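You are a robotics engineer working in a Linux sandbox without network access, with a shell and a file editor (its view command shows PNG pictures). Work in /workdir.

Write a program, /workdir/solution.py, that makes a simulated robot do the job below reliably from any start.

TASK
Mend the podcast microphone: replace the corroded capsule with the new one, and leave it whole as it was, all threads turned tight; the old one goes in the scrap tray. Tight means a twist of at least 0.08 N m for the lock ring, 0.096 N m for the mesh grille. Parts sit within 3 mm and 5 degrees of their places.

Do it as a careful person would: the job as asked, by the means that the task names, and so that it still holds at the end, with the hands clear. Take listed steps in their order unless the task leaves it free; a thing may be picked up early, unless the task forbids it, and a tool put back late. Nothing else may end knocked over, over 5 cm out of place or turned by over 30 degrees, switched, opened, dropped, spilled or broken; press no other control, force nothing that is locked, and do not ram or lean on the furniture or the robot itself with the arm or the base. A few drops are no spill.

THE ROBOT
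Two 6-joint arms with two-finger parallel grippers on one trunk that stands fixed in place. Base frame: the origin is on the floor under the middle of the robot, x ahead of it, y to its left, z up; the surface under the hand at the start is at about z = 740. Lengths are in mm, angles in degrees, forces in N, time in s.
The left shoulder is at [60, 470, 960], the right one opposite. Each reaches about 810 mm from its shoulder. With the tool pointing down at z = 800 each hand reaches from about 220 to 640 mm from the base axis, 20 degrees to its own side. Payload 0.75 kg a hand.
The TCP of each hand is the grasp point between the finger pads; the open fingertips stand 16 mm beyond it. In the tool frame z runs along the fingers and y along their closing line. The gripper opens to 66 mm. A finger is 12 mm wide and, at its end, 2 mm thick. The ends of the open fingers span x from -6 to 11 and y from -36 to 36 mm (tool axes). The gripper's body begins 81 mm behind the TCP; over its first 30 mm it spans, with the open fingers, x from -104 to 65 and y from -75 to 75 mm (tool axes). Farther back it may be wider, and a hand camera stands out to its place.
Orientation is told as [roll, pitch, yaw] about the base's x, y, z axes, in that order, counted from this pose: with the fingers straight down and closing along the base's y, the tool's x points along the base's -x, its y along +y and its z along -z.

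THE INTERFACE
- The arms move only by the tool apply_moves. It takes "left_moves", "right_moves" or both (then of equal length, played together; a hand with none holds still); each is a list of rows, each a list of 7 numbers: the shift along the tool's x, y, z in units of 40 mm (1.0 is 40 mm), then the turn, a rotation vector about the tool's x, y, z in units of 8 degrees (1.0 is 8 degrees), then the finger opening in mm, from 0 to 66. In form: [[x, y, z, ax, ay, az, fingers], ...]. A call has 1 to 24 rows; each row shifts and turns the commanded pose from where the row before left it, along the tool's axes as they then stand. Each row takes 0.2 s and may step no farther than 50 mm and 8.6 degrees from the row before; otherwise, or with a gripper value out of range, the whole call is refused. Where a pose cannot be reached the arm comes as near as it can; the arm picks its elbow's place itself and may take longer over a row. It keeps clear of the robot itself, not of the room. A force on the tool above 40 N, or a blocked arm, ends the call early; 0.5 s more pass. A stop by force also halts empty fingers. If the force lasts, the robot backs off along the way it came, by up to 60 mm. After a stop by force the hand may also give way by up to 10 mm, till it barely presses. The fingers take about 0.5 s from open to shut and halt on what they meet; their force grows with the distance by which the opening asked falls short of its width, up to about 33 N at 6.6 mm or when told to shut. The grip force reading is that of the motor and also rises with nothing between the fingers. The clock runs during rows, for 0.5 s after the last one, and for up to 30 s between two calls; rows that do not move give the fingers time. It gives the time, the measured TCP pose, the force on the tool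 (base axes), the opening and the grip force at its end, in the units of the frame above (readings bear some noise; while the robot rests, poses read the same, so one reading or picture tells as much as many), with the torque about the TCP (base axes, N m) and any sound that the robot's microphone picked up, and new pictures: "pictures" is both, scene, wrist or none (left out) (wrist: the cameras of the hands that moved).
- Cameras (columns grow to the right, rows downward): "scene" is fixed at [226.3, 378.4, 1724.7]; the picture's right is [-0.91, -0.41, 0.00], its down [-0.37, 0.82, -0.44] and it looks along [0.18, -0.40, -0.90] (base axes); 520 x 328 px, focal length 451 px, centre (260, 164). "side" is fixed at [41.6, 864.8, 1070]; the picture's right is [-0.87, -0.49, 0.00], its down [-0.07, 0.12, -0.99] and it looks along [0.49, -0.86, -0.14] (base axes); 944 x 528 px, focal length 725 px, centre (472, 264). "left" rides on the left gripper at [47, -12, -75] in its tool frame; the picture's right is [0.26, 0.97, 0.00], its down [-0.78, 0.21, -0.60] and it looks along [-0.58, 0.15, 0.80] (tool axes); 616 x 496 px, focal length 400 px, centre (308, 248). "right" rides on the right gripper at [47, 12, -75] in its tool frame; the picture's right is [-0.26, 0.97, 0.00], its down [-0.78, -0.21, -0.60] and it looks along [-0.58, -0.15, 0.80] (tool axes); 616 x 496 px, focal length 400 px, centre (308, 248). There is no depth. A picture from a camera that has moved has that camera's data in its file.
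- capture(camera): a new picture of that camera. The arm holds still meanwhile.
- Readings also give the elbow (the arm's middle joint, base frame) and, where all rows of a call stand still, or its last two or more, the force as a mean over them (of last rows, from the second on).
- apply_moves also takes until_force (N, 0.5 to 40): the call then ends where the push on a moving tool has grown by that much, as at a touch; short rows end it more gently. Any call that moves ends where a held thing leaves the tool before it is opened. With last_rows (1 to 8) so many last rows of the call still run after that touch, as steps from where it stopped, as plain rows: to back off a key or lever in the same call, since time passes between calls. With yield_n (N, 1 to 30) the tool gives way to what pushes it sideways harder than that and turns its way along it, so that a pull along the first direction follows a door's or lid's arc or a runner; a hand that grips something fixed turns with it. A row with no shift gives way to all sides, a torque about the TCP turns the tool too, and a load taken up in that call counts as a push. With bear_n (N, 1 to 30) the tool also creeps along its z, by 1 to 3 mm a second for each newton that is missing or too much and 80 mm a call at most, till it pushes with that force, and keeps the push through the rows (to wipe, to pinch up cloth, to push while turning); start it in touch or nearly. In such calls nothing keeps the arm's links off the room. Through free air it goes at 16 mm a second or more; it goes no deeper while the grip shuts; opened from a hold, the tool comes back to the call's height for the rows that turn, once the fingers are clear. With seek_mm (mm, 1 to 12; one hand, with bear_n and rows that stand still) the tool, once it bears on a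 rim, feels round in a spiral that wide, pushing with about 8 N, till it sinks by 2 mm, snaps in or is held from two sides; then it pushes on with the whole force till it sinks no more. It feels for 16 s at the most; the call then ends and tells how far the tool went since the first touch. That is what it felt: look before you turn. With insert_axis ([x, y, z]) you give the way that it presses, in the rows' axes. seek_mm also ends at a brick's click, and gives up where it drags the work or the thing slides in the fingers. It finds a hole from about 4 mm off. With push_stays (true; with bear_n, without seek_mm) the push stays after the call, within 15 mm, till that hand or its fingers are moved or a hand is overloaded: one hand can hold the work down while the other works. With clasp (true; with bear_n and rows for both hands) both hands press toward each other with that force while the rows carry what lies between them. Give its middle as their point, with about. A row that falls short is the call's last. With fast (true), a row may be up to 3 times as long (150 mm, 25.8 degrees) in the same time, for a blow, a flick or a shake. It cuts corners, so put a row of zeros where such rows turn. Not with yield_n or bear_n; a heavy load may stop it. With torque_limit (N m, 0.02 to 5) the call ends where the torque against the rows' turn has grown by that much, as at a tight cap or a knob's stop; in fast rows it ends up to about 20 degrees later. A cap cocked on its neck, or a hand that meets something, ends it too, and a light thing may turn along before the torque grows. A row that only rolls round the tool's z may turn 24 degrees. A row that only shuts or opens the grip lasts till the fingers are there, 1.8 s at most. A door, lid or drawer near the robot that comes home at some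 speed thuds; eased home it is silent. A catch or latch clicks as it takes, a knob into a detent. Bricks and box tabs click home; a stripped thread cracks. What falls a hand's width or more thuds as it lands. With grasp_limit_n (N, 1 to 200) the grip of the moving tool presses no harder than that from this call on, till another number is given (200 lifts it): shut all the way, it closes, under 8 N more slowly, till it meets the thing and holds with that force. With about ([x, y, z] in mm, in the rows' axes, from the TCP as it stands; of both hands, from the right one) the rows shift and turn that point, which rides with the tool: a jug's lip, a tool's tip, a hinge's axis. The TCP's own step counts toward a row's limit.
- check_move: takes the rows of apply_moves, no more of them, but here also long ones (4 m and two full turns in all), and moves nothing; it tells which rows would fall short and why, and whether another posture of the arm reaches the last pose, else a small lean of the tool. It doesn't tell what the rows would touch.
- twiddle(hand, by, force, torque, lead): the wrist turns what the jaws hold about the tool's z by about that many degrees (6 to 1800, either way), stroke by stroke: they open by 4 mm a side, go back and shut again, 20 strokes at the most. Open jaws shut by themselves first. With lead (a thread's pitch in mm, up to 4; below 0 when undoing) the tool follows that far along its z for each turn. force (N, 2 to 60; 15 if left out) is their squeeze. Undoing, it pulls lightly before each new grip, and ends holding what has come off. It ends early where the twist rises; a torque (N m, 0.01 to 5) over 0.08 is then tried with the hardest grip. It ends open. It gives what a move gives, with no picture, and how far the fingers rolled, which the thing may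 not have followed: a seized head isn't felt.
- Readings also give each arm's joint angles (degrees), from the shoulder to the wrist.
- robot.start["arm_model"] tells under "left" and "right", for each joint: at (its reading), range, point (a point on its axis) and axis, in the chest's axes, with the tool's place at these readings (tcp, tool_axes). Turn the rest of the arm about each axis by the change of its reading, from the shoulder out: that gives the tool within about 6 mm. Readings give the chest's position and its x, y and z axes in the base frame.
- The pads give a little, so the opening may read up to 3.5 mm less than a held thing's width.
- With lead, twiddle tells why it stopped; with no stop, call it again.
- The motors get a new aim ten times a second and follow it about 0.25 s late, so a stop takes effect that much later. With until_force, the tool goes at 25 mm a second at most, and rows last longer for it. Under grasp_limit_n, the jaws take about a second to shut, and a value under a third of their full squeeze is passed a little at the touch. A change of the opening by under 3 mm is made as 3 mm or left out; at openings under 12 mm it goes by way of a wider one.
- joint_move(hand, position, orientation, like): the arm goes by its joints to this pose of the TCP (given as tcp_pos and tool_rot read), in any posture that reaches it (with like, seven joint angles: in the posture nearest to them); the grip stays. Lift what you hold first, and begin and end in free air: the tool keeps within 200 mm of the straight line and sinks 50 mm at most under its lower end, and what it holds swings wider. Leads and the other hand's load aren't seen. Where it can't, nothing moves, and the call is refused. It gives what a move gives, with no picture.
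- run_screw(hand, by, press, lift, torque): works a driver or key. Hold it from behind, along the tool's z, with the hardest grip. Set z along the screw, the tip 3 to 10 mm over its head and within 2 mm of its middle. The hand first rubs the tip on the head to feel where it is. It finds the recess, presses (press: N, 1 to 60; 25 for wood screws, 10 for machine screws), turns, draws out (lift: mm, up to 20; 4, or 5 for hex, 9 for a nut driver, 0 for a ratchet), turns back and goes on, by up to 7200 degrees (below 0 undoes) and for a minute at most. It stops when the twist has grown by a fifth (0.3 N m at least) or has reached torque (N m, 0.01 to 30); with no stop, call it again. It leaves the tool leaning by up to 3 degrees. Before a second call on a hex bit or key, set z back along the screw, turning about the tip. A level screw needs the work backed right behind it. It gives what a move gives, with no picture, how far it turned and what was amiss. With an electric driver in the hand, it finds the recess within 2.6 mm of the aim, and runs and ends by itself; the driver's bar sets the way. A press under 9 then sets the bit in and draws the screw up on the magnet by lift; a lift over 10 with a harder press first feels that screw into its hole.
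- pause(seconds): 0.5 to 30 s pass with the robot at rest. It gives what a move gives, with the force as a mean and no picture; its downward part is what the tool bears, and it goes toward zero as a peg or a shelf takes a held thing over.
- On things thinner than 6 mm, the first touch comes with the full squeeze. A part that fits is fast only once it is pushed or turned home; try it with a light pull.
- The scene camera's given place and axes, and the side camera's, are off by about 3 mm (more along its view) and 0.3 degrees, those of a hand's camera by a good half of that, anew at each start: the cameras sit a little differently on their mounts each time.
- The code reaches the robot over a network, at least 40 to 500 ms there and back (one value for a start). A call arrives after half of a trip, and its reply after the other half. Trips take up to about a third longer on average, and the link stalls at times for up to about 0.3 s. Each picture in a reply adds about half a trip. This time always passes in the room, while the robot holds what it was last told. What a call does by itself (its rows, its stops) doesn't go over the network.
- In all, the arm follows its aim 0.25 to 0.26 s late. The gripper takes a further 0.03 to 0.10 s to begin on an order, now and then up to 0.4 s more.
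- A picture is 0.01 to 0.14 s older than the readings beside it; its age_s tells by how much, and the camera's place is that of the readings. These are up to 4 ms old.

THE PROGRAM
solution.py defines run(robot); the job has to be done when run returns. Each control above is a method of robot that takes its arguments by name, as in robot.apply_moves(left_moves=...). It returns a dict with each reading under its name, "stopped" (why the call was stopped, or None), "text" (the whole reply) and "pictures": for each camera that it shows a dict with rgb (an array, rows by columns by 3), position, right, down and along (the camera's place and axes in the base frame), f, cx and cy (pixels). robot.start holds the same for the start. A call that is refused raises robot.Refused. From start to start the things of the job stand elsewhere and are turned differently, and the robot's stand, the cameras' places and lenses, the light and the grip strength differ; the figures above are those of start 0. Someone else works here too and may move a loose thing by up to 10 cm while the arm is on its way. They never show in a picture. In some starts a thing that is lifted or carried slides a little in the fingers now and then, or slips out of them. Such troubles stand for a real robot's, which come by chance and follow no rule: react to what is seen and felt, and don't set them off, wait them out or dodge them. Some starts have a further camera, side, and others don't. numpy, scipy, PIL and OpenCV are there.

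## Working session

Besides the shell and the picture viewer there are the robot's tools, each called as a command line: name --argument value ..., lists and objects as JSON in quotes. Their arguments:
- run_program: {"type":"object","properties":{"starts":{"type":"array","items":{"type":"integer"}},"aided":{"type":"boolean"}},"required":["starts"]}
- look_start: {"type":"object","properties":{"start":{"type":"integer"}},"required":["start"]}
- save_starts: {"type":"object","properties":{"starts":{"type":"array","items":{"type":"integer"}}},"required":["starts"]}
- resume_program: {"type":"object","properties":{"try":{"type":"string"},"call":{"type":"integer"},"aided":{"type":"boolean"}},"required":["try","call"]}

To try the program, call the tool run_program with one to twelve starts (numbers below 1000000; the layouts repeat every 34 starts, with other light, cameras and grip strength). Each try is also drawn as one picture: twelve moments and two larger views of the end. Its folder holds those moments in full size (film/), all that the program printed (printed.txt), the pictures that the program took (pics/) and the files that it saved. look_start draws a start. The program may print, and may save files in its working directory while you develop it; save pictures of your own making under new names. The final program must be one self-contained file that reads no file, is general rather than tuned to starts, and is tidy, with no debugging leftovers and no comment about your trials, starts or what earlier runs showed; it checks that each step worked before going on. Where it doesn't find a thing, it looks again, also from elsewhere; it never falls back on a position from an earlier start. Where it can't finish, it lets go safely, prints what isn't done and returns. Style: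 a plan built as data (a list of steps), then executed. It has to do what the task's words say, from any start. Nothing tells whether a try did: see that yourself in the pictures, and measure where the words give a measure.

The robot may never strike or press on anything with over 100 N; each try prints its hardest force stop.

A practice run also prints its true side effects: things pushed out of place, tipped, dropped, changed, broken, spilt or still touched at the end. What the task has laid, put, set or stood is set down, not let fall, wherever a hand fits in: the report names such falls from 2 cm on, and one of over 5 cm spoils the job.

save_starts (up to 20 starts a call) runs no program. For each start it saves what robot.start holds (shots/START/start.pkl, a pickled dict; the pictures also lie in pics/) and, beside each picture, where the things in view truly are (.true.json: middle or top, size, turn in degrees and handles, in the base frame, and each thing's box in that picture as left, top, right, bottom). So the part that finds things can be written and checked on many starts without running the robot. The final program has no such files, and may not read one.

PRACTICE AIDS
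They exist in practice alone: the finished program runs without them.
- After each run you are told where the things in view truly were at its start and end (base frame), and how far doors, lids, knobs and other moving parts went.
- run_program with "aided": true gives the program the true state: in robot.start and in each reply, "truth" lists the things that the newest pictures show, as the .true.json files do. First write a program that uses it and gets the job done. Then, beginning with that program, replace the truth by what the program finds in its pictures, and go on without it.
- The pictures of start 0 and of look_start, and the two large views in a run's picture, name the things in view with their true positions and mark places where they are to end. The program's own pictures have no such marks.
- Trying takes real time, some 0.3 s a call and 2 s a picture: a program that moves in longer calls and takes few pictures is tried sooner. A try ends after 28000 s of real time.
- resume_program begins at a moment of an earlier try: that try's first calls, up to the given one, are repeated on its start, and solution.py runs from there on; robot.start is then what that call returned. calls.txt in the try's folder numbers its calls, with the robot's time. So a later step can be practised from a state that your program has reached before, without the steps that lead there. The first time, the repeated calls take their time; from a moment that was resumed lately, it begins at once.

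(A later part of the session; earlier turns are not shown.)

run_program --starts '[1020,1021,1022,1023,1024,1025,1026,1027,1028,1029,1030,1031]'

```text
start 1020: the program ran to its end; ended at 889 s after 523 calls; force stops 0; side effects: none; picture: runs/056_start1020/film.png
truly, at the start (base frame, mm): podcast microphone middle [479.0, 156.0, 796.0], turned -60.0 degrees; new capsule middle [293.0, -88.0, 755.0], turned -145.0 degrees; foam windscreen middle [479.0, 156.0, 876.0], turned -60.0 degrees; mesh grille middle [479.0, 156.0, 864.0], turned -60.0 degrees; scrap tray top [502.0, -70.0, 744.0], turned -90.0 degrees; capsule holder middle [362.0, -40.0, 746.0], turned 90.0 degrees; scrap tray middle [502.0, -70.0, 753.0], turned -90.0 degrees
truly, at the end (base frame, mm): podcast microphone middle [478.0, 159.0, 796.0], turned -59.0 degrees; new capsule middle [478.0, 159.0, 859.0], turned -113.0 degrees; foam windscreen middle [478.0, 159.0, 876.0], turned -59.0 degrees; mesh grille middle [478.0, 159.0, 864.0], turned 136.0 degrees; corroded capsule middle [507.0, -67.0, 759.0], turned -109.0 degrees; scrap tray top [503.0, -69.0, 744.0], turned -90.0 degrees; red keycap middle [362.0, 560.0, 745.0], turned -94.0 degrees; purple keycap middle [362.0, 508.0, 745.0], turned -92.0 degrees; white keycap middle [422.0, 560.0, 745.0], turned -99.0 degrees; black keycap middle [362.0, 456.0, 745.0], turned -84.0 degrees; blue keycap middle [422.0, 508.0, 745.0], turned -84.0 degrees; red plug middle [408.0, -465.0, 745.0], turned 90.0 degrees; orange keycap middle [422.0, 456.0, 745.0], turned -99.0 degrees; yellow keycap middle [482.0, 560.0, 745.0], turned -92.0 degrees; red plug middle [408.0, -425.0, 745.0], turned 90.0 degrees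; keypad case middle [462.0, 710.0, 757.0], turned -90.0 degrees
The microphone is mended.

start 1021: the program ran to its end; ended at 917 s after 538 calls; force stops 0; side effects: none; picture: runs/056_start1021/film.png
truly, at the start (base frame, mm): podcast microphone middle [441.0, 152.0, 796.0], turned -79.0 degrees; new capsule middle [579.0, 116.0, 755.0], turned 99.0 degrees; foam windscreen middle [441.0, 152.0, 876.0], turned -79.0 degrees; mesh grille middle [441.0, 152.0, 864.0], turned -79.0 degrees; scrap tray top [523.0, -47.0, 744.0], turned -142.0 degrees; capsule holder middle [412.0, -40.0, 746.0], turned 90.0 degrees; black keycap middle [412.0, 456.0, 745.0], turned -84.0 degrees; scrap tray middle [523.0, -47.0, 753.0], turned -142.0 degrees; orange keycap middle [472.0, 456.0, 745.0], turned -99.0 degrees; purple keycap middle [412.0, 508.0, 745.0], turned -92.0 degrees; blue keycap middle [472.0, 508.0, 745.0], turned -84.0 degrees
truly, at the end (base frame, mm): podcast microphone middle [441.0, 152.0, 796.0], turned -83.0 degrees; new capsule middle [441.0, 152.0, 859.0], turned 60.0 degrees; foam windscreen middle [442.0, 153.0, 876.0], turned -78.0 degrees; mesh grille middle [441.0, 152.0, 864.0], turned 93.0 degrees; corroded capsule middle [535.0, -43.0, 759.0], turned -93.0 degrees; scrap tray top [523.0, -47.0, 744.0], turned -142.0 degrees; red keycap middle [412.0, 560.0, 745.0], turned -94.0 degrees; purple keycap middle [412.0, 508.0, 745.0], turned -92.0 degrees; black keycap middle [412.0, 456.0, 745.0], turned -84.0 degrees; white keycap middle [472.0, 560.0, 745.0], turned -99.0 degrees; blue keycap middle [472.0, 508.0, 745.0], turned -84.0 degrees; red plug middle [458.0, -465.0, 745.0], turned 90.0 degrees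; orange keycap middle [472.0, 456.0, 745.0], turned -99.0 degrees; red plug middle [458.0, -425.0, 745.0], turned 90.0 degrees; yellow keycap middle [532.0, 560.0, 745.0], turned -92.0 degrees; keypad case middle [512.0, 710.0, 757.0], turned -90.0 degrees
The microphone is mended.

start 1022: the program ran to its end; ended at 883 s after 544 calls; force stops 0; side effects: none; picture: runs/056_start1022/film.png
truly, at the start (base frame, mm): podcast microphone middle [495.0, 108.0, 796.0], turned -62.0 degrees; new capsule middle [313.0, 88.0, 755.0], turned 75.0 degrees; foam windscreen middle [495.0, 108.0, 876.0], turned -62.0 degrees; mesh grille middle [495.0, 108.0, 864.0], turned -62.0 degrees; scrap tray top [502.0, -70.0, 744.0], turned -90.0 degrees; capsule holder middle [362.0, -40.0, 746.0], turned 90.0 degrees; scrap tray middle [502.0, -70.0, 753.0], turned -90.0 degrees; black keycap middle [362.0, 456.0, 745.0], turned -84.0 degrees; orange keycap middle [422.0, 456.0, 745.0], turned -99.0 degrees; red plug middle [408.0, -425.0, 745.0], turned 90.0 degrees
truly, at the end (base frame, mm): podcast microphone middle [469.0, 123.0, 796.0], turned -73.0 degrees; new capsule middle [469.0, 123.0, 859.0], turned 84.0 degrees; foam windscreen middle [470.0, 123.0, 876.0], turned -162.0 degrees; mesh grille middle [469.0, 123.0, 864.0], turned 108.0 degrees; corroded capsule middle [505.0, -76.0, 759.0], turned -111.0 degrees; scrap tray top [502.0, -70.0, 744.0], turned -90.0 degrees; red keycap middle [362.0, 560.0, 745.0], turned -94.0 degrees; purple keycap middle [362.0, 508.0, 745.0], turned -92.0 degrees; white keycap middle [422.0, 560.0, 745.0], turned -99.0 degrees; black keycap middle [362.0, 456.0, 745.0], turned -84.0 degrees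; blue keycap middle [422.0, 508.0, 745.0], turned -84.0 degrees; red plug middle [408.0, -465.0, 745.0], turned 90.0 degrees; orange keycap middle [422.0, 456.0, 745.0], turned -99.0 degrees; yellow keycap middle [482.0, 560.0, 745.0], turned -92.0 degrees; keypad case middle [462.0, 710.0, 757.0], turned -90.0 degrees; green keycap middle [482.0, 508.0, 745.0], turned -90.0 degrees
The microphone is mended.

start 1023: the program ran to its end; ended at 960 s after 571 calls; force stops 0; side effects: none; picture: runs/056_start1023/film.png
truly, at the start (base frame, mm): podcast microphone middle [528.0, 119.0, 796.0], turned -100.0 degrees; new capsule middle [292.0, -166.0, 755.0], turned -122.0 degrees; foam windscreen middle [528.0, 119.0, 876.0], turned -100.0 degrees; mesh grille middle [528.0, 119.0, 864.0], turned -100.0 degrees; scrap tray top [343.0, 6.0, 744.0], turned 100.0 degrees; capsule holder middle [362.0, -90.0, 746.0], turned 90.0 degrees; scrap tray middle [343.0, 6.0, 753.0], turned 100.0 degrees; black keycap middle [362.0, 406.0, 745.0], turned -84.0 degrees; orange keycap middle [422.0, 406.0, 745.0], turned -99.0 degrees; purple keycap middle [362.0, 458.0, 745.0], turned -92.0 degrees; blue keycap middle [422.0, 458.0, 745.0], turned -84.0 degrees; leaflet middle [714.0, 88.0, 873.0], turned -89.0 degrees; jog wheel middle [542.0, 400.0, 748.0], turned 90.0 degrees; green keycap middle [482.0, 458.0, 745.0], turned -90.0 degrees
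truly, at the end (base frame, mm): podcast microphone middle [520.0, 130.0, 796.0], turned -104.0 degrees; new capsule middle [520.0, 130.0, 859.0], turned -77.0 degrees; foam windscreen middle [520.0, 129.0, 876.0], turned -101.0 degrees; mesh grille middle [520.0, 130.0, 864.0], turned 76.0 degrees; corroded capsule middle [351.0, 5.0, 759.0], turned -122.0 degrees; scrap tray top [344.0, 4.0, 744.0], turned 99.0 degrees; red keycap middle [362.0, 510.0, 745.0], turned -94.0 degrees; red plug middle [408.0, -515.0, 745.0], turned 90.0 degrees; purple keycap middle [362.0, 458.0, 745.0], turned -92.0 degrees; white keycap middle [422.0, 510.0, 745.0], turned -99.0 degrees; red plug middle [408.0, -475.0, 745.0], turned 90.0 degrees; keypad case middle [462.0, 660.0, 757.0], turned -90.0 degrees; blue keycap middle [422.0, 458.0, 745.0], turned -84.0 degrees; black keycap middle [362.0, 406.0, 745.0], turned -84.0 degrees; yellow keycap middle [482.0, 510.0, 745.0], turned -92.0 degrees; orange keycap middle [422.0, 406.0, 745.0], turned -99.0 degrees
The microphone is mended.

start 1024: the program ran to its end; ended at 812 s after 516 calls; force stops 0; side effects: none; picture: runs/056_start1024/film.png
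truly, at the start (base frame, mm): podcast microphone middle [436.0, 85.0, 796.0], turned -51.0 degrees; new capsule middle [292.0, -166.0, 755.0], turned 125.0 degrees; foam windscreen middle [436.0, 85.0, 876.0], turned -51.0 degrees; mesh grille middle [436.0, 85.0, 864.0], turned -51.0 degrees; scrap tray top [446.0, -71.0, 744.0], turned 79.0 degrees; capsule holder middle [362.0, -90.0, 746.0], turned 90.0 degrees; scrap tray middle [446.0, -71.0, 753.0], turned 79.0 degrees; black keycap middle [362.0, 406.0, 745.0], turned -84.0 degrees; orange keycap middle [422.0, 406.0, 745.0], turned -99.0 degrees; purple keycap middle [362.0, 458.0, 745.0], turned -92.0 degrees; blue keycap middle [422.0, 458.0, 745.0], turned -84.0 degrees; jog wheel middle [542.0, 400.0, 748.0], turned 90.0 degrees
truly, at the end (base frame, mm): podcast microphone middle [434.0, 87.0, 796.0], turned -51.0 degrees; new capsule middle [434.0, 87.0, 859.0], turned 116.0 degrees; foam windscreen middle [434.0, 87.0, 876.0], turned -50.0 degrees; mesh grille middle [434.0, 87.0, 864.0], turned 170.0 degrees; corroded capsule middle [442.0, -83.0, 759.0], turned -63.0 degrees; scrap tray top [446.0, -71.0, 744.0], turned 79.0 degrees; red keycap middle [362.0, 510.0, 745.0], turned -94.0 degrees; red plug middle [408.0, -515.0, 745.0], turned 90.0 degrees; purple keycap middle [362.0, 458.0, 745.0], turned -92.0 degrees; white keycap middle [422.0, 510.0, 745.0], turned -99.0 degrees; red plug middle [408.0, -475.0, 745.0], turned 90.0 degrees; keypad case middle [462.0, 660.0, 757.0], turned -90.0 degrees; blue keycap middle [422.0, 458.0, 745.0], turned -84.0 degrees; black keycap middle [362.0, 406.0, 745.0], turned -84.0 degrees; yellow keycap middle [482.0, 510.0, 745.0], turned -92.0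 degrees; orange keycap middle [422.0, 406.0, 745.0], turned -99.0 degrees
The microphone is mended.

start 1025: the program ran to its end; ended at 978 s after 602 calls; force stops 0; side effects: none; picture: runs/056_start1025/film.png
truly, at the start (base frame, mm): podcast microphone middle [524.0, 120.0, 796.0], turned -134.0 degrees; new capsule middle [299.0, -7.0, 755.0], turned 160.0 degrees; foam windscreen middle [524.0, 120.0, 876.0], turned -134.0 degrees; mesh grille middle [524.0, 120.0, 864.0], turned -134.0 degrees; scrap tray top [491.0, -82.0, 744.0], turned -126.0 degrees; capsule holder middle [362.0, -90.0, 746.0], turned 90.0 degrees; scrap tray middle [491.0, -82.0, 753.0], turned -126.0 degrees; black keycap middle [362.0, 406.0, 745.0], turned -84.0 degrees; orange keycap middle [422.0, 406.0, 745.0], turned -99.0 degrees; purple keycap middle [362.0, 458.0, 745.0], turned -92.0 degrees; blue keycap middle [422.0, 458.0, 745.0], turned -84.0 degrees; jog wheel middle [542.0, 400.0, 748.0], turned 90.0 degrees; green keycap middle [482.0, 458.0, 745.0], turned -90.0 degrees; red keycap middle [362.0, 510.0, 745.0], turned -94.0 degrees; white keycap middle [422.0, 510.0, 745.0], turned -99.0 degrees
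truly, at the end (base frame, mm): podcast microphone middle [514.0, 130.0, 796.0], turned -130.0 degrees; new capsule middle [513.0, 130.0, 859.0], turned 132.0 degrees; foam windscreen middle [513.0, 130.0, 876.0], turned -135.0 degrees; mesh grille middle [514.0, 130.0, 864.0], turned 61.0 degrees; corroded capsule middle [498.0, -81.0, 759.0], turned -121.0 degrees; scrap tray top [491.0, -82.0, 744.0], turned -126.0 degrees; red keycap middle [362.0, 510.0, 745.0], turned -94.0 degrees; purple keycap middle [362.0, 458.0, 745.0], turned -92.0 degrees; red plug middle [408.0, -515.0, 745.0], turned 90.0 degrees; white keycap middle [422.0, 510.0, 745.0], turned -99.0 degrees; red plug middle [408.0, -475.0, 745.0], turned 90.0 degrees; keypad case middle [462.0, 660.0, 757.0], turned -90.0 degrees; blue keycap middle [422.0, 458.0, 745.0], turned -84.0 degrees; black keycap middle [362.0, 406.0, 745.0], turned -84.0 degrees; yellow keycap middle [482.0, 510.0, 745.0], turned -92.0 degrees; orange keycap middle [422.0, 406.0, 745.0], turned -99.0 degrees
The microphone is mended.

start 1026: the program ran to its end; ended at 964 s after 531 calls; force stops 0; side effects: none; picture: runs/056_start1026/film.png
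truly, at the start (base frame, mm): podcast microphone middle [322.0, 33.0, 796.0], turned -113.0 degrees; new capsule middle [450.0, -19.0, 755.0], turned 128.0 degrees; foam windscreen middle [322.0, 33.0, 876.0], turned -113.0 degrees; mesh grille middle [322.0, 33.0, 864.0], turned -113.0 degrees; scrap tray top [462.0, -134.0, 744.0], turned 121.0 degrees; black keycap middle [362.0, 356.0, 745.0], turned -84.0 degrees; capsule holder middle [362.0, -140.0, 746.0], turned 90.0 degrees; orange keycap middle [422.0, 356.0, 745.0], turned -99.0 degrees; purple keycap middle [362.0, 408.0, 745.0], turned -92.0 degrees; scrap tray middle [462.0, -134.0, 753.0], turned 121.0 degrees; leaflet middle [651.0, 43.0, 873.0], turned -87.0 degrees; blue keycap middle [422.0, 408.0, 745.0], turned -84.0 degrees; jog wheel middle [542.0, 350.0, 748.0], turned 90.0 degrees; green keycap middle [482.0, 408.0, 745.0], turned -90.0 degrees; red keycap middle [362.0, 460.0, 745.0], turned -94.0 degrees; white keycap middle [422.0, 460.0, 745.0], turned -99.0 degrees
truly, at the end (base frame, mm): podcast microphone middle [322.0, 33.0, 796.0], turned -114.0 degrees; new capsule middle [321.0, 34.0, 859.0], turned 118.0 degrees; foam windscreen middle [321.0, 34.0, 876.0], turned -114.0 degrees; mesh grille middle [322.0, 33.0, 864.0], turned 58.0 degrees; corroded capsule middle [470.0, -126.0, 759.0], turned -65.0 degrees; scrap tray top [462.0, -134.0, 744.0], turned 121.0 degrees; red plug middle [408.0, -565.0, 745.0], turned 90.0 degrees; red plug middle [408.0, -525.0, 745.0], turned 90.0 degrees; red keycap middle [362.0, 460.0, 745.0], turned -94.0 degrees; keypad case middle [462.0, 610.0, 757.0], turned -90.0 degrees; white keycap middle [422.0, 460.0, 745.0], turned -99.0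 degrees; purple keycap middle [362.0, 408.0, 745.0], turned -92.0 degrees; blue keycap middle [422.0, 408.0, 745.0], turned -84.0 degrees; yellow keycap middle [482.0, 460.0, 745.0], turned -92.0 degrees; red patch lead middle [524.0, -545.0, 742.0]; black keycap middle [362.0, 356.0, 745.0], turned -84.0 degrees
The microphone is mended.

start 1027: the program ran to its end; ended at 869 s after 510 calls; force stops 0; side effects: none; picture: runs/056_start1027/film.png
truly, at the start (base frame, mm): podcast microphone middle [369.0, 96.0, 796.0], turned -101.0 degrees; new capsule middle [387.0, -48.0, 755.0], turned -75.0 degrees; foam windscreen middle [369.0, 96.0, 876.0], turned -101.0 degrees; mesh grille middle [369.0, 96.0, 864.0], turned -101.0 degrees; scrap tray top [402.0, -170.0, 744.0], turned -90.0 degrees; jog wheel middle [442.0, 350.0, 748.0], turned 90.0 degrees; leaflet middle [606.0, 105.0, 873.0], turned -93.0 degrees; orange keycap middle [322.0, 356.0, 745.0], turned -99.0 degrees; green keycap middle [382.0, 408.0, 745.0], turned -90.0 degrees; blue keycap middle [322.0, 408.0, 745.0], turned -84.0 degrees; capsule holder middle [262.0, -140.0, 746.0], turned 90.0 degrees; yellow keycap middle [382.0, 460.0, 745.0], turned -92.0 degrees; scrap tray middle [402.0, -170.0, 753.0], turned -90.0 degrees
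truly, at the end (base frame, mm): podcast microphone middle [370.0, 95.0, 796.0], turned -102.0 degrees; new capsule middle [370.0, 95.0, 859.0], turned -70.0 degrees; foam windscreen middle [371.0, 94.0, 876.0], turned -100.0 degrees; mesh grille middle [370.0, 95.0, 864.0], turned 60.0 degrees; corroded capsule middle [407.0, -174.0, 759.0], turned -119.0 degrees; scrap tray top [402.0, -170.0, 744.0], turned -90.0 degrees; red plug middle [308.0, -565.0, 745.0], turned 90.0 degrees; keypad case middle [362.0, 610.0, 757.0], turned -90.0 degrees; red plug middle [308.0, -525.0, 745.0], turned 90.0 degrees; red patch lead middle [424.0, -545.0, 742.0]; yellow keycap middle [382.0, 460.0, 745.0], turned -92.0 degrees; blue keycap middle [322.0, 408.0, 745.0], turned -84.0 degrees; green keycap middle [382.0, 408.0, 745.0], turned -90.0 degrees; switch holder middle [312.0, 810.0, 746.0], turned -90.0 degrees; orange keycap middle [322.0, 356.0, 745.0], turned -99.0 degrees; leaflet middle [631.0, 610.0, 873.0], turned -90.0 degrees
The microphone is mended.

start 1028: the program ran to its end; ended at 903 s after 519 calls; force stops 0; side effects: none; picture: runs/056_start1028/film.png
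truly, at the start (base frame, mm): podcast microphone middle [316.0, -9.0, 796.0], turned -71.0 degrees; new capsule middle [492.0, 29.0, 755.0], turned -50.0 degrees; foam windscreen middle [316.0, -9.0, 876.0], turned -71.0 degrees; mesh grille middle [316.0, -9.0, 864.0], turned -71.0 degrees; scrap tray top [481.0, -72.0, 744.0], turned 72.0 degrees; capsule holder middle [362.0, -140.0, 746.0], turned 90.0 degrees; black keycap middle [362.0, 356.0, 745.0], turned -84.0 degrees; orange keycap middle [422.0, 356.0, 745.0], turned -99.0 degrees; scrap tray middle [481.0, -72.0, 753.0], turned 72.0 degrees; purple keycap middle [362.0, 408.0, 745.0], turned -92.0 degrees; blue keycap middle [422.0, 408.0, 745.0], turned -84.0 degrees; jog wheel middle [542.0, 350.0, 748.0], turned 90.0 degrees; leaflet middle [706.0, 88.0, 873.0], turned -84.0 degrees; red keycap middle [362.0, 460.0, 745.0], turned -94.0 degrees; white keycap middle [422.0, 460.0, 745.0], turned -99.0 degrees
truly, at the end (base frame, mm): podcast microphone middle [315.0, -9.0, 796.0], turned -71.0 degrees; new capsule middle [315.0, -9.0, 859.0], turned -68.0 degrees; foam windscreen middle [315.0, -10.0, 876.0], turned -71.0 degrees; mesh grille middle [315.0, -9.0, 864.0], turned 106.0 degrees; corroded capsule middle [487.0, -76.0, 759.0], turned -81.0 degrees; scrap tray top [481.0, -73.0, 744.0], turned 72.0 degrees; red plug middle [408.0, -565.0, 745.0], turned 90.0 degrees; red plug middle [408.0, -525.0, 745.0], turned 90.0 degrees; red keycap middle [362.0, 460.0, 745.0], turned -94.0 degrees; keypad case middle [462.0, 610.0, 757.0], turned -90.0 degrees; white keycap middle [422.0, 460.0, 745.0], turned -99.0 degrees; purple keycap middle [362.0, 408.0, 745.0], turned -92.0 degrees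; blue keycap middle [422.0, 408.0, 745.0], turned -84.0 degrees; yellow keycap middle [482.0, 460.0, 745.0], turned -92.0 degrees; red patch lead middle [524.0, -545.0, 742.0]; black keycap middle [362.0, 356.0, 745.0], turned -84.0 degrees
The microphone is mended.

start 1029: the program ran to its end; ended at 781 s after 495 calls; force stops 0; side effects: none; picture: runs/056_start1029/film.png
truly, at the start (base frame, mm): podcast microphone middle [435.0, 195.0, 796.0], turned -53.0 degrees; new capsule middle [453.0, 57.0, 755.0], turned 41.0 degrees; foam windscreen middle [435.0, 195.0, 876.0], turned -53.0 degrees; mesh grille middle [435.0, 195.0, 864.0], turned -53.0 degrees; scrap tray top [552.0, -20.0, 744.0], turned -90.0 degrees; capsule holder middle [412.0, 10.0, 746.0], turned 90.0 degrees; scrap tray middle [552.0, -20.0, 753.0], turned -90.0 degrees; black keycap middle [412.0, 506.0, 745.0], turned -84.0 degrees; red plug middle [458.0, -375.0, 745.0], turned 90.0 degrees; leaflet middle [719.0, 133.0, 873.0], turned -94.0 degrees
truly, at the end (base frame, mm): podcast microphone middle [434.0, 196.0, 796.0], turned -55.0 degrees; new capsule middle [434.0, 195.0, 859.0], turned 73.0 degrees; foam windscreen middle [435.0, 196.0, 876.0], turned -49.0 degrees; mesh grille middle [434.0, 196.0, 864.0], turned 135.0 degrees; corroded capsule middle [560.0, -26.0, 759.0], turned -98.0 degrees; scrap tray top [552.0, -20.0, 744.0], turned -90.0 degrees; purple keycap middle [412.0, 558.0, 745.0], turned -92.0 degrees; red keycap middle [412.0, 610.0, 745.0], turned -94.0 degrees; black keycap middle [412.0, 506.0, 745.0], turned -84.0 degrees; blue keycap middle [472.0, 558.0, 745.0], turned -84.0 degrees; white keycap middle [472.0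, 610.0, 745.0], turned -99.0 degrees; orange keycap middle [472.0, 506.0, 745.0], turned -99.0 degrees; green keycap middle [532.0, 558.0, 745.0], turned -90.0 degrees; yellow keycap middle [532.0, 610.0, 745.0], turned -92.0 degrees; red plug middle [458.0, -415.0, 745.0], turned 90.0 degrees; red plug middle [458.0, -375.0, 745.0], turned 90.0 degrees
The microphone is mended.

start 1030: the program ran to its end; ended at 926 s after 563 calls; force stops 0; side effects: none; picture: runs/056_start1030/film.png
truly, at the start (base frame, mm): podcast microphone middle [458.0, 79.0, 796.0], turned -16.0 degrees; new capsule middle [295.0, -168.0, 755.0], turned 24.0 degrees; foam windscreen middle [458.0, 79.0, 876.0], turned -16.0 degrees; mesh grille middle [458.0, 79.0, 864.0], turned -16.0 degrees; scrap tray top [478.0, -144.0, 744.0], turned 71.0 degrees; capsule holder middle [362.0, -140.0, 746.0], turned 90.0 degrees; scrap tray middle [478.0, -144.0, 753.0], turned 71.0 degrees; black keycap middle [362.0, 356.0, 745.0], turned -84.0 degrees; orange keycap middle [422.0, 356.0, 745.0], turned -99.0 degrees; purple keycap middle [362.0, 408.0, 745.0], turned -92.0 degrees; blue keycap middle [422.0, 408.0, 745.0], turned -84.0 degrees; leaflet middle [661.0, 85.0, 873.0], turned -88.0 degrees; jog wheel middle [542.0, 350.0, 748.0], turned 90.0 degrees; green keycap middle [482.0, 408.0, 745.0], turned -90.0 degrees; red keycap middle [362.0, 460.0, 745.0], turned -94.0 degrees; white keycap middle [422.0, 460.0, 745.0], turned -99.0 degrees
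truly, at the end (base frame, mm): podcast microphone middle [449.0, 87.0, 796.0], turned -16.0 degrees; new capsule middle [449.0, 86.0, 859.0], turned 64.0 degrees; foam windscreen middle [449.0, 87.0, 876.0], turned 45.0 degrees; mesh grille middle [449.0, 87.0, 864.0], turned 173.0 degrees; corroded capsule middle [485.0, -147.0, 759.0], turned -67.0 degrees; scrap tray top [478.0, -144.0, 744.0], turned 71.0 degrees; red plug middle [408.0, -565.0, 745.0], turned 90.0 degrees; red plug middle [408.0, -525.0, 745.0], turned 90.0 degrees; blue keycap middle [422.0, 408.0, 745.0], turned -84.0 degrees; yellow keycap middle [482.0, 460.0, 745.0], turned -92.0 degrees; red patch lead middle [524.0, -545.0, 742.0]; black keycap middle [362.0, 356.0, 745.0], turned -84.0 degrees; green keycap middle [482.0, 408.0, 745.0], turned -90.0 degrees; orange keycap middle [422.0, 356.0, 745.0], turned -99.0 degrees; jog wheel middle [542.0, 350.0, 748.0], turned 90.0 degrees
The microphone is mended.

start 1031: the program ran to its end; ended at 890 s after 569 calls; force stops 0; side effects: none; picture: runs/056_start1031/film.png
truly, at the start (base frame, mm): podcast microphone middle [414.0, 79.0, 796.0], turned -106.0 degrees; new capsule middle [618.0, 89.0, 755.0], turned -174.0 degrees; foam windscreen middle [414.0, 79.0, 876.0], turned -106.0 degrees; mesh grille middle [414.0, 79.0, 864.0], turned -106.0 degrees; scrap tray top [552.0, -70.0, 744.0], turned -90.0 degrees; capsule holder middle [412.0, -40.0, 746.0], turned 90.0 degrees; black keycap middle [412.0, 456.0, 745.0], turned -84.0 degrees; scrap tray middle [552.0, -70.0, 753.0], turned -90.0 degrees; orange keycap middle [472.0, 456.0, 745.0], turned -99.0 degrees
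truly, at the end (base frame, mm): podcast microphone middle [412.0, 82.0, 796.0], turned -107.0 degrees; new capsule middle [412.0, 82.0, 859.0], turned 123.0 degrees; foam windscreen middle [412.0, 83.0, 876.0], turned -106.0 degrees; mesh grille middle [412.0, 82.0, 864.0], turned 75.0 degrees; corroded capsule middle [560.0, -66.0, 759.0], turned -142.0 degrees; scrap tray top [552.0, -70.0, 744.0], turned -90.0 degrees; red keycap middle [412.0, 560.0, 745.0], turned -94.0 degrees; purple keycap middle [412.0, 508.0, 745.0], turned -92.0 degrees; black keycap middle [412.0, 456.0, 745.0], turned -84.0 degrees; white keycap middle [472.0, 560.0, 745.0], turned -99.0 degrees; blue keycap middle [472.0, 508.0, 745.0], turned -84.0 degrees; red plug middle [458.0, -465.0, 745.0], turned 90.0 degrees; orange keycap middle [472.0, 456.0, 745.0], turned -99.0 degrees; red plug middle [458.0, -425.0, 745.0], turned 90.0 degrees; yellow keycap middle [532.0, 560.0, 745.0], turned -92.0 degrees; keypad case middle [512.0, 710.0, 757.0], turned -90.0 degrees
The microphone is mended.
```

View /workdir/runs/056_start1022/film.png

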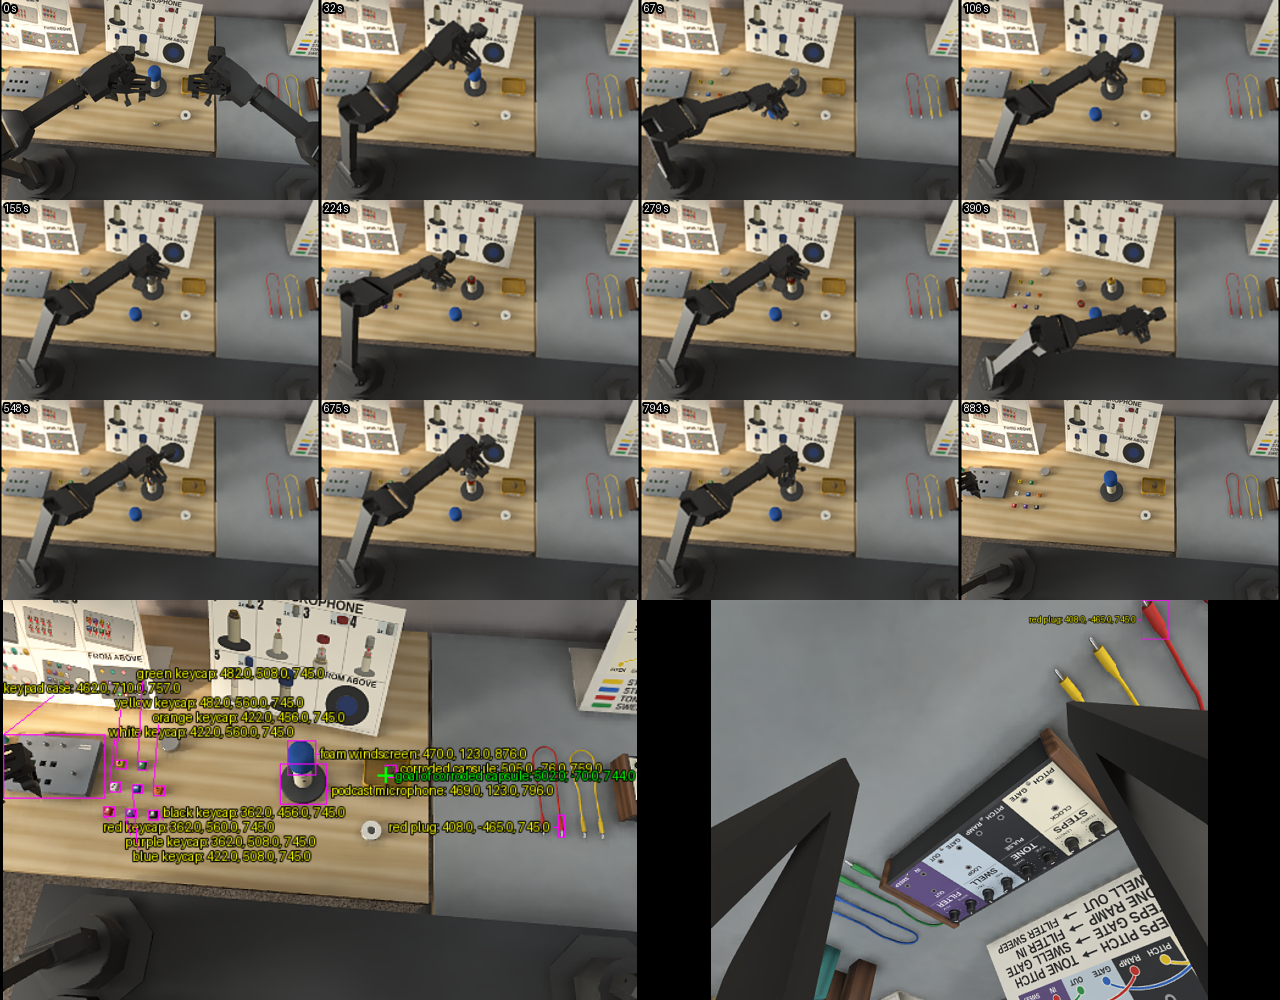

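```bash
cd /workdir && cat runs/056_*/printed.txt | sort | uniq -c; ls runs/056_start1022 runs/056_start1022/film; ls runs/056_start1022/pics | wc -l; ls runs/056_start1022/pics | tail -8
```

```text
     12 The microphone is mended.
runs/056_start1022:
calls.txt
film
film.png
pics
printed.txt
solution.py

runs/056_start1022/film:
00_0s.png
01_32s.png
02_67s.png
03_106s.png
04_155s.png
05_224s.png
06_279s.png
07_390s.png
08_548s.png
09_675s.png
10_794s.png
11_883s.png
188
560_left.json
560_left.png
568_left.json
568_left.png
571_left.json
571_left.png
595_left.json
595_left.png
```

```bash
cd /workdir && md5sum solution.py dev/final_056.py && ls -d runs/* | tail -2
```

```text
85a4e0892d245c397e1d63a2bc3047b4  solution.py
85a4e0892d245c397e1d63a2bc3047b4  dev/final_056.py
runs/056_start1030
runs/056_start1031
```

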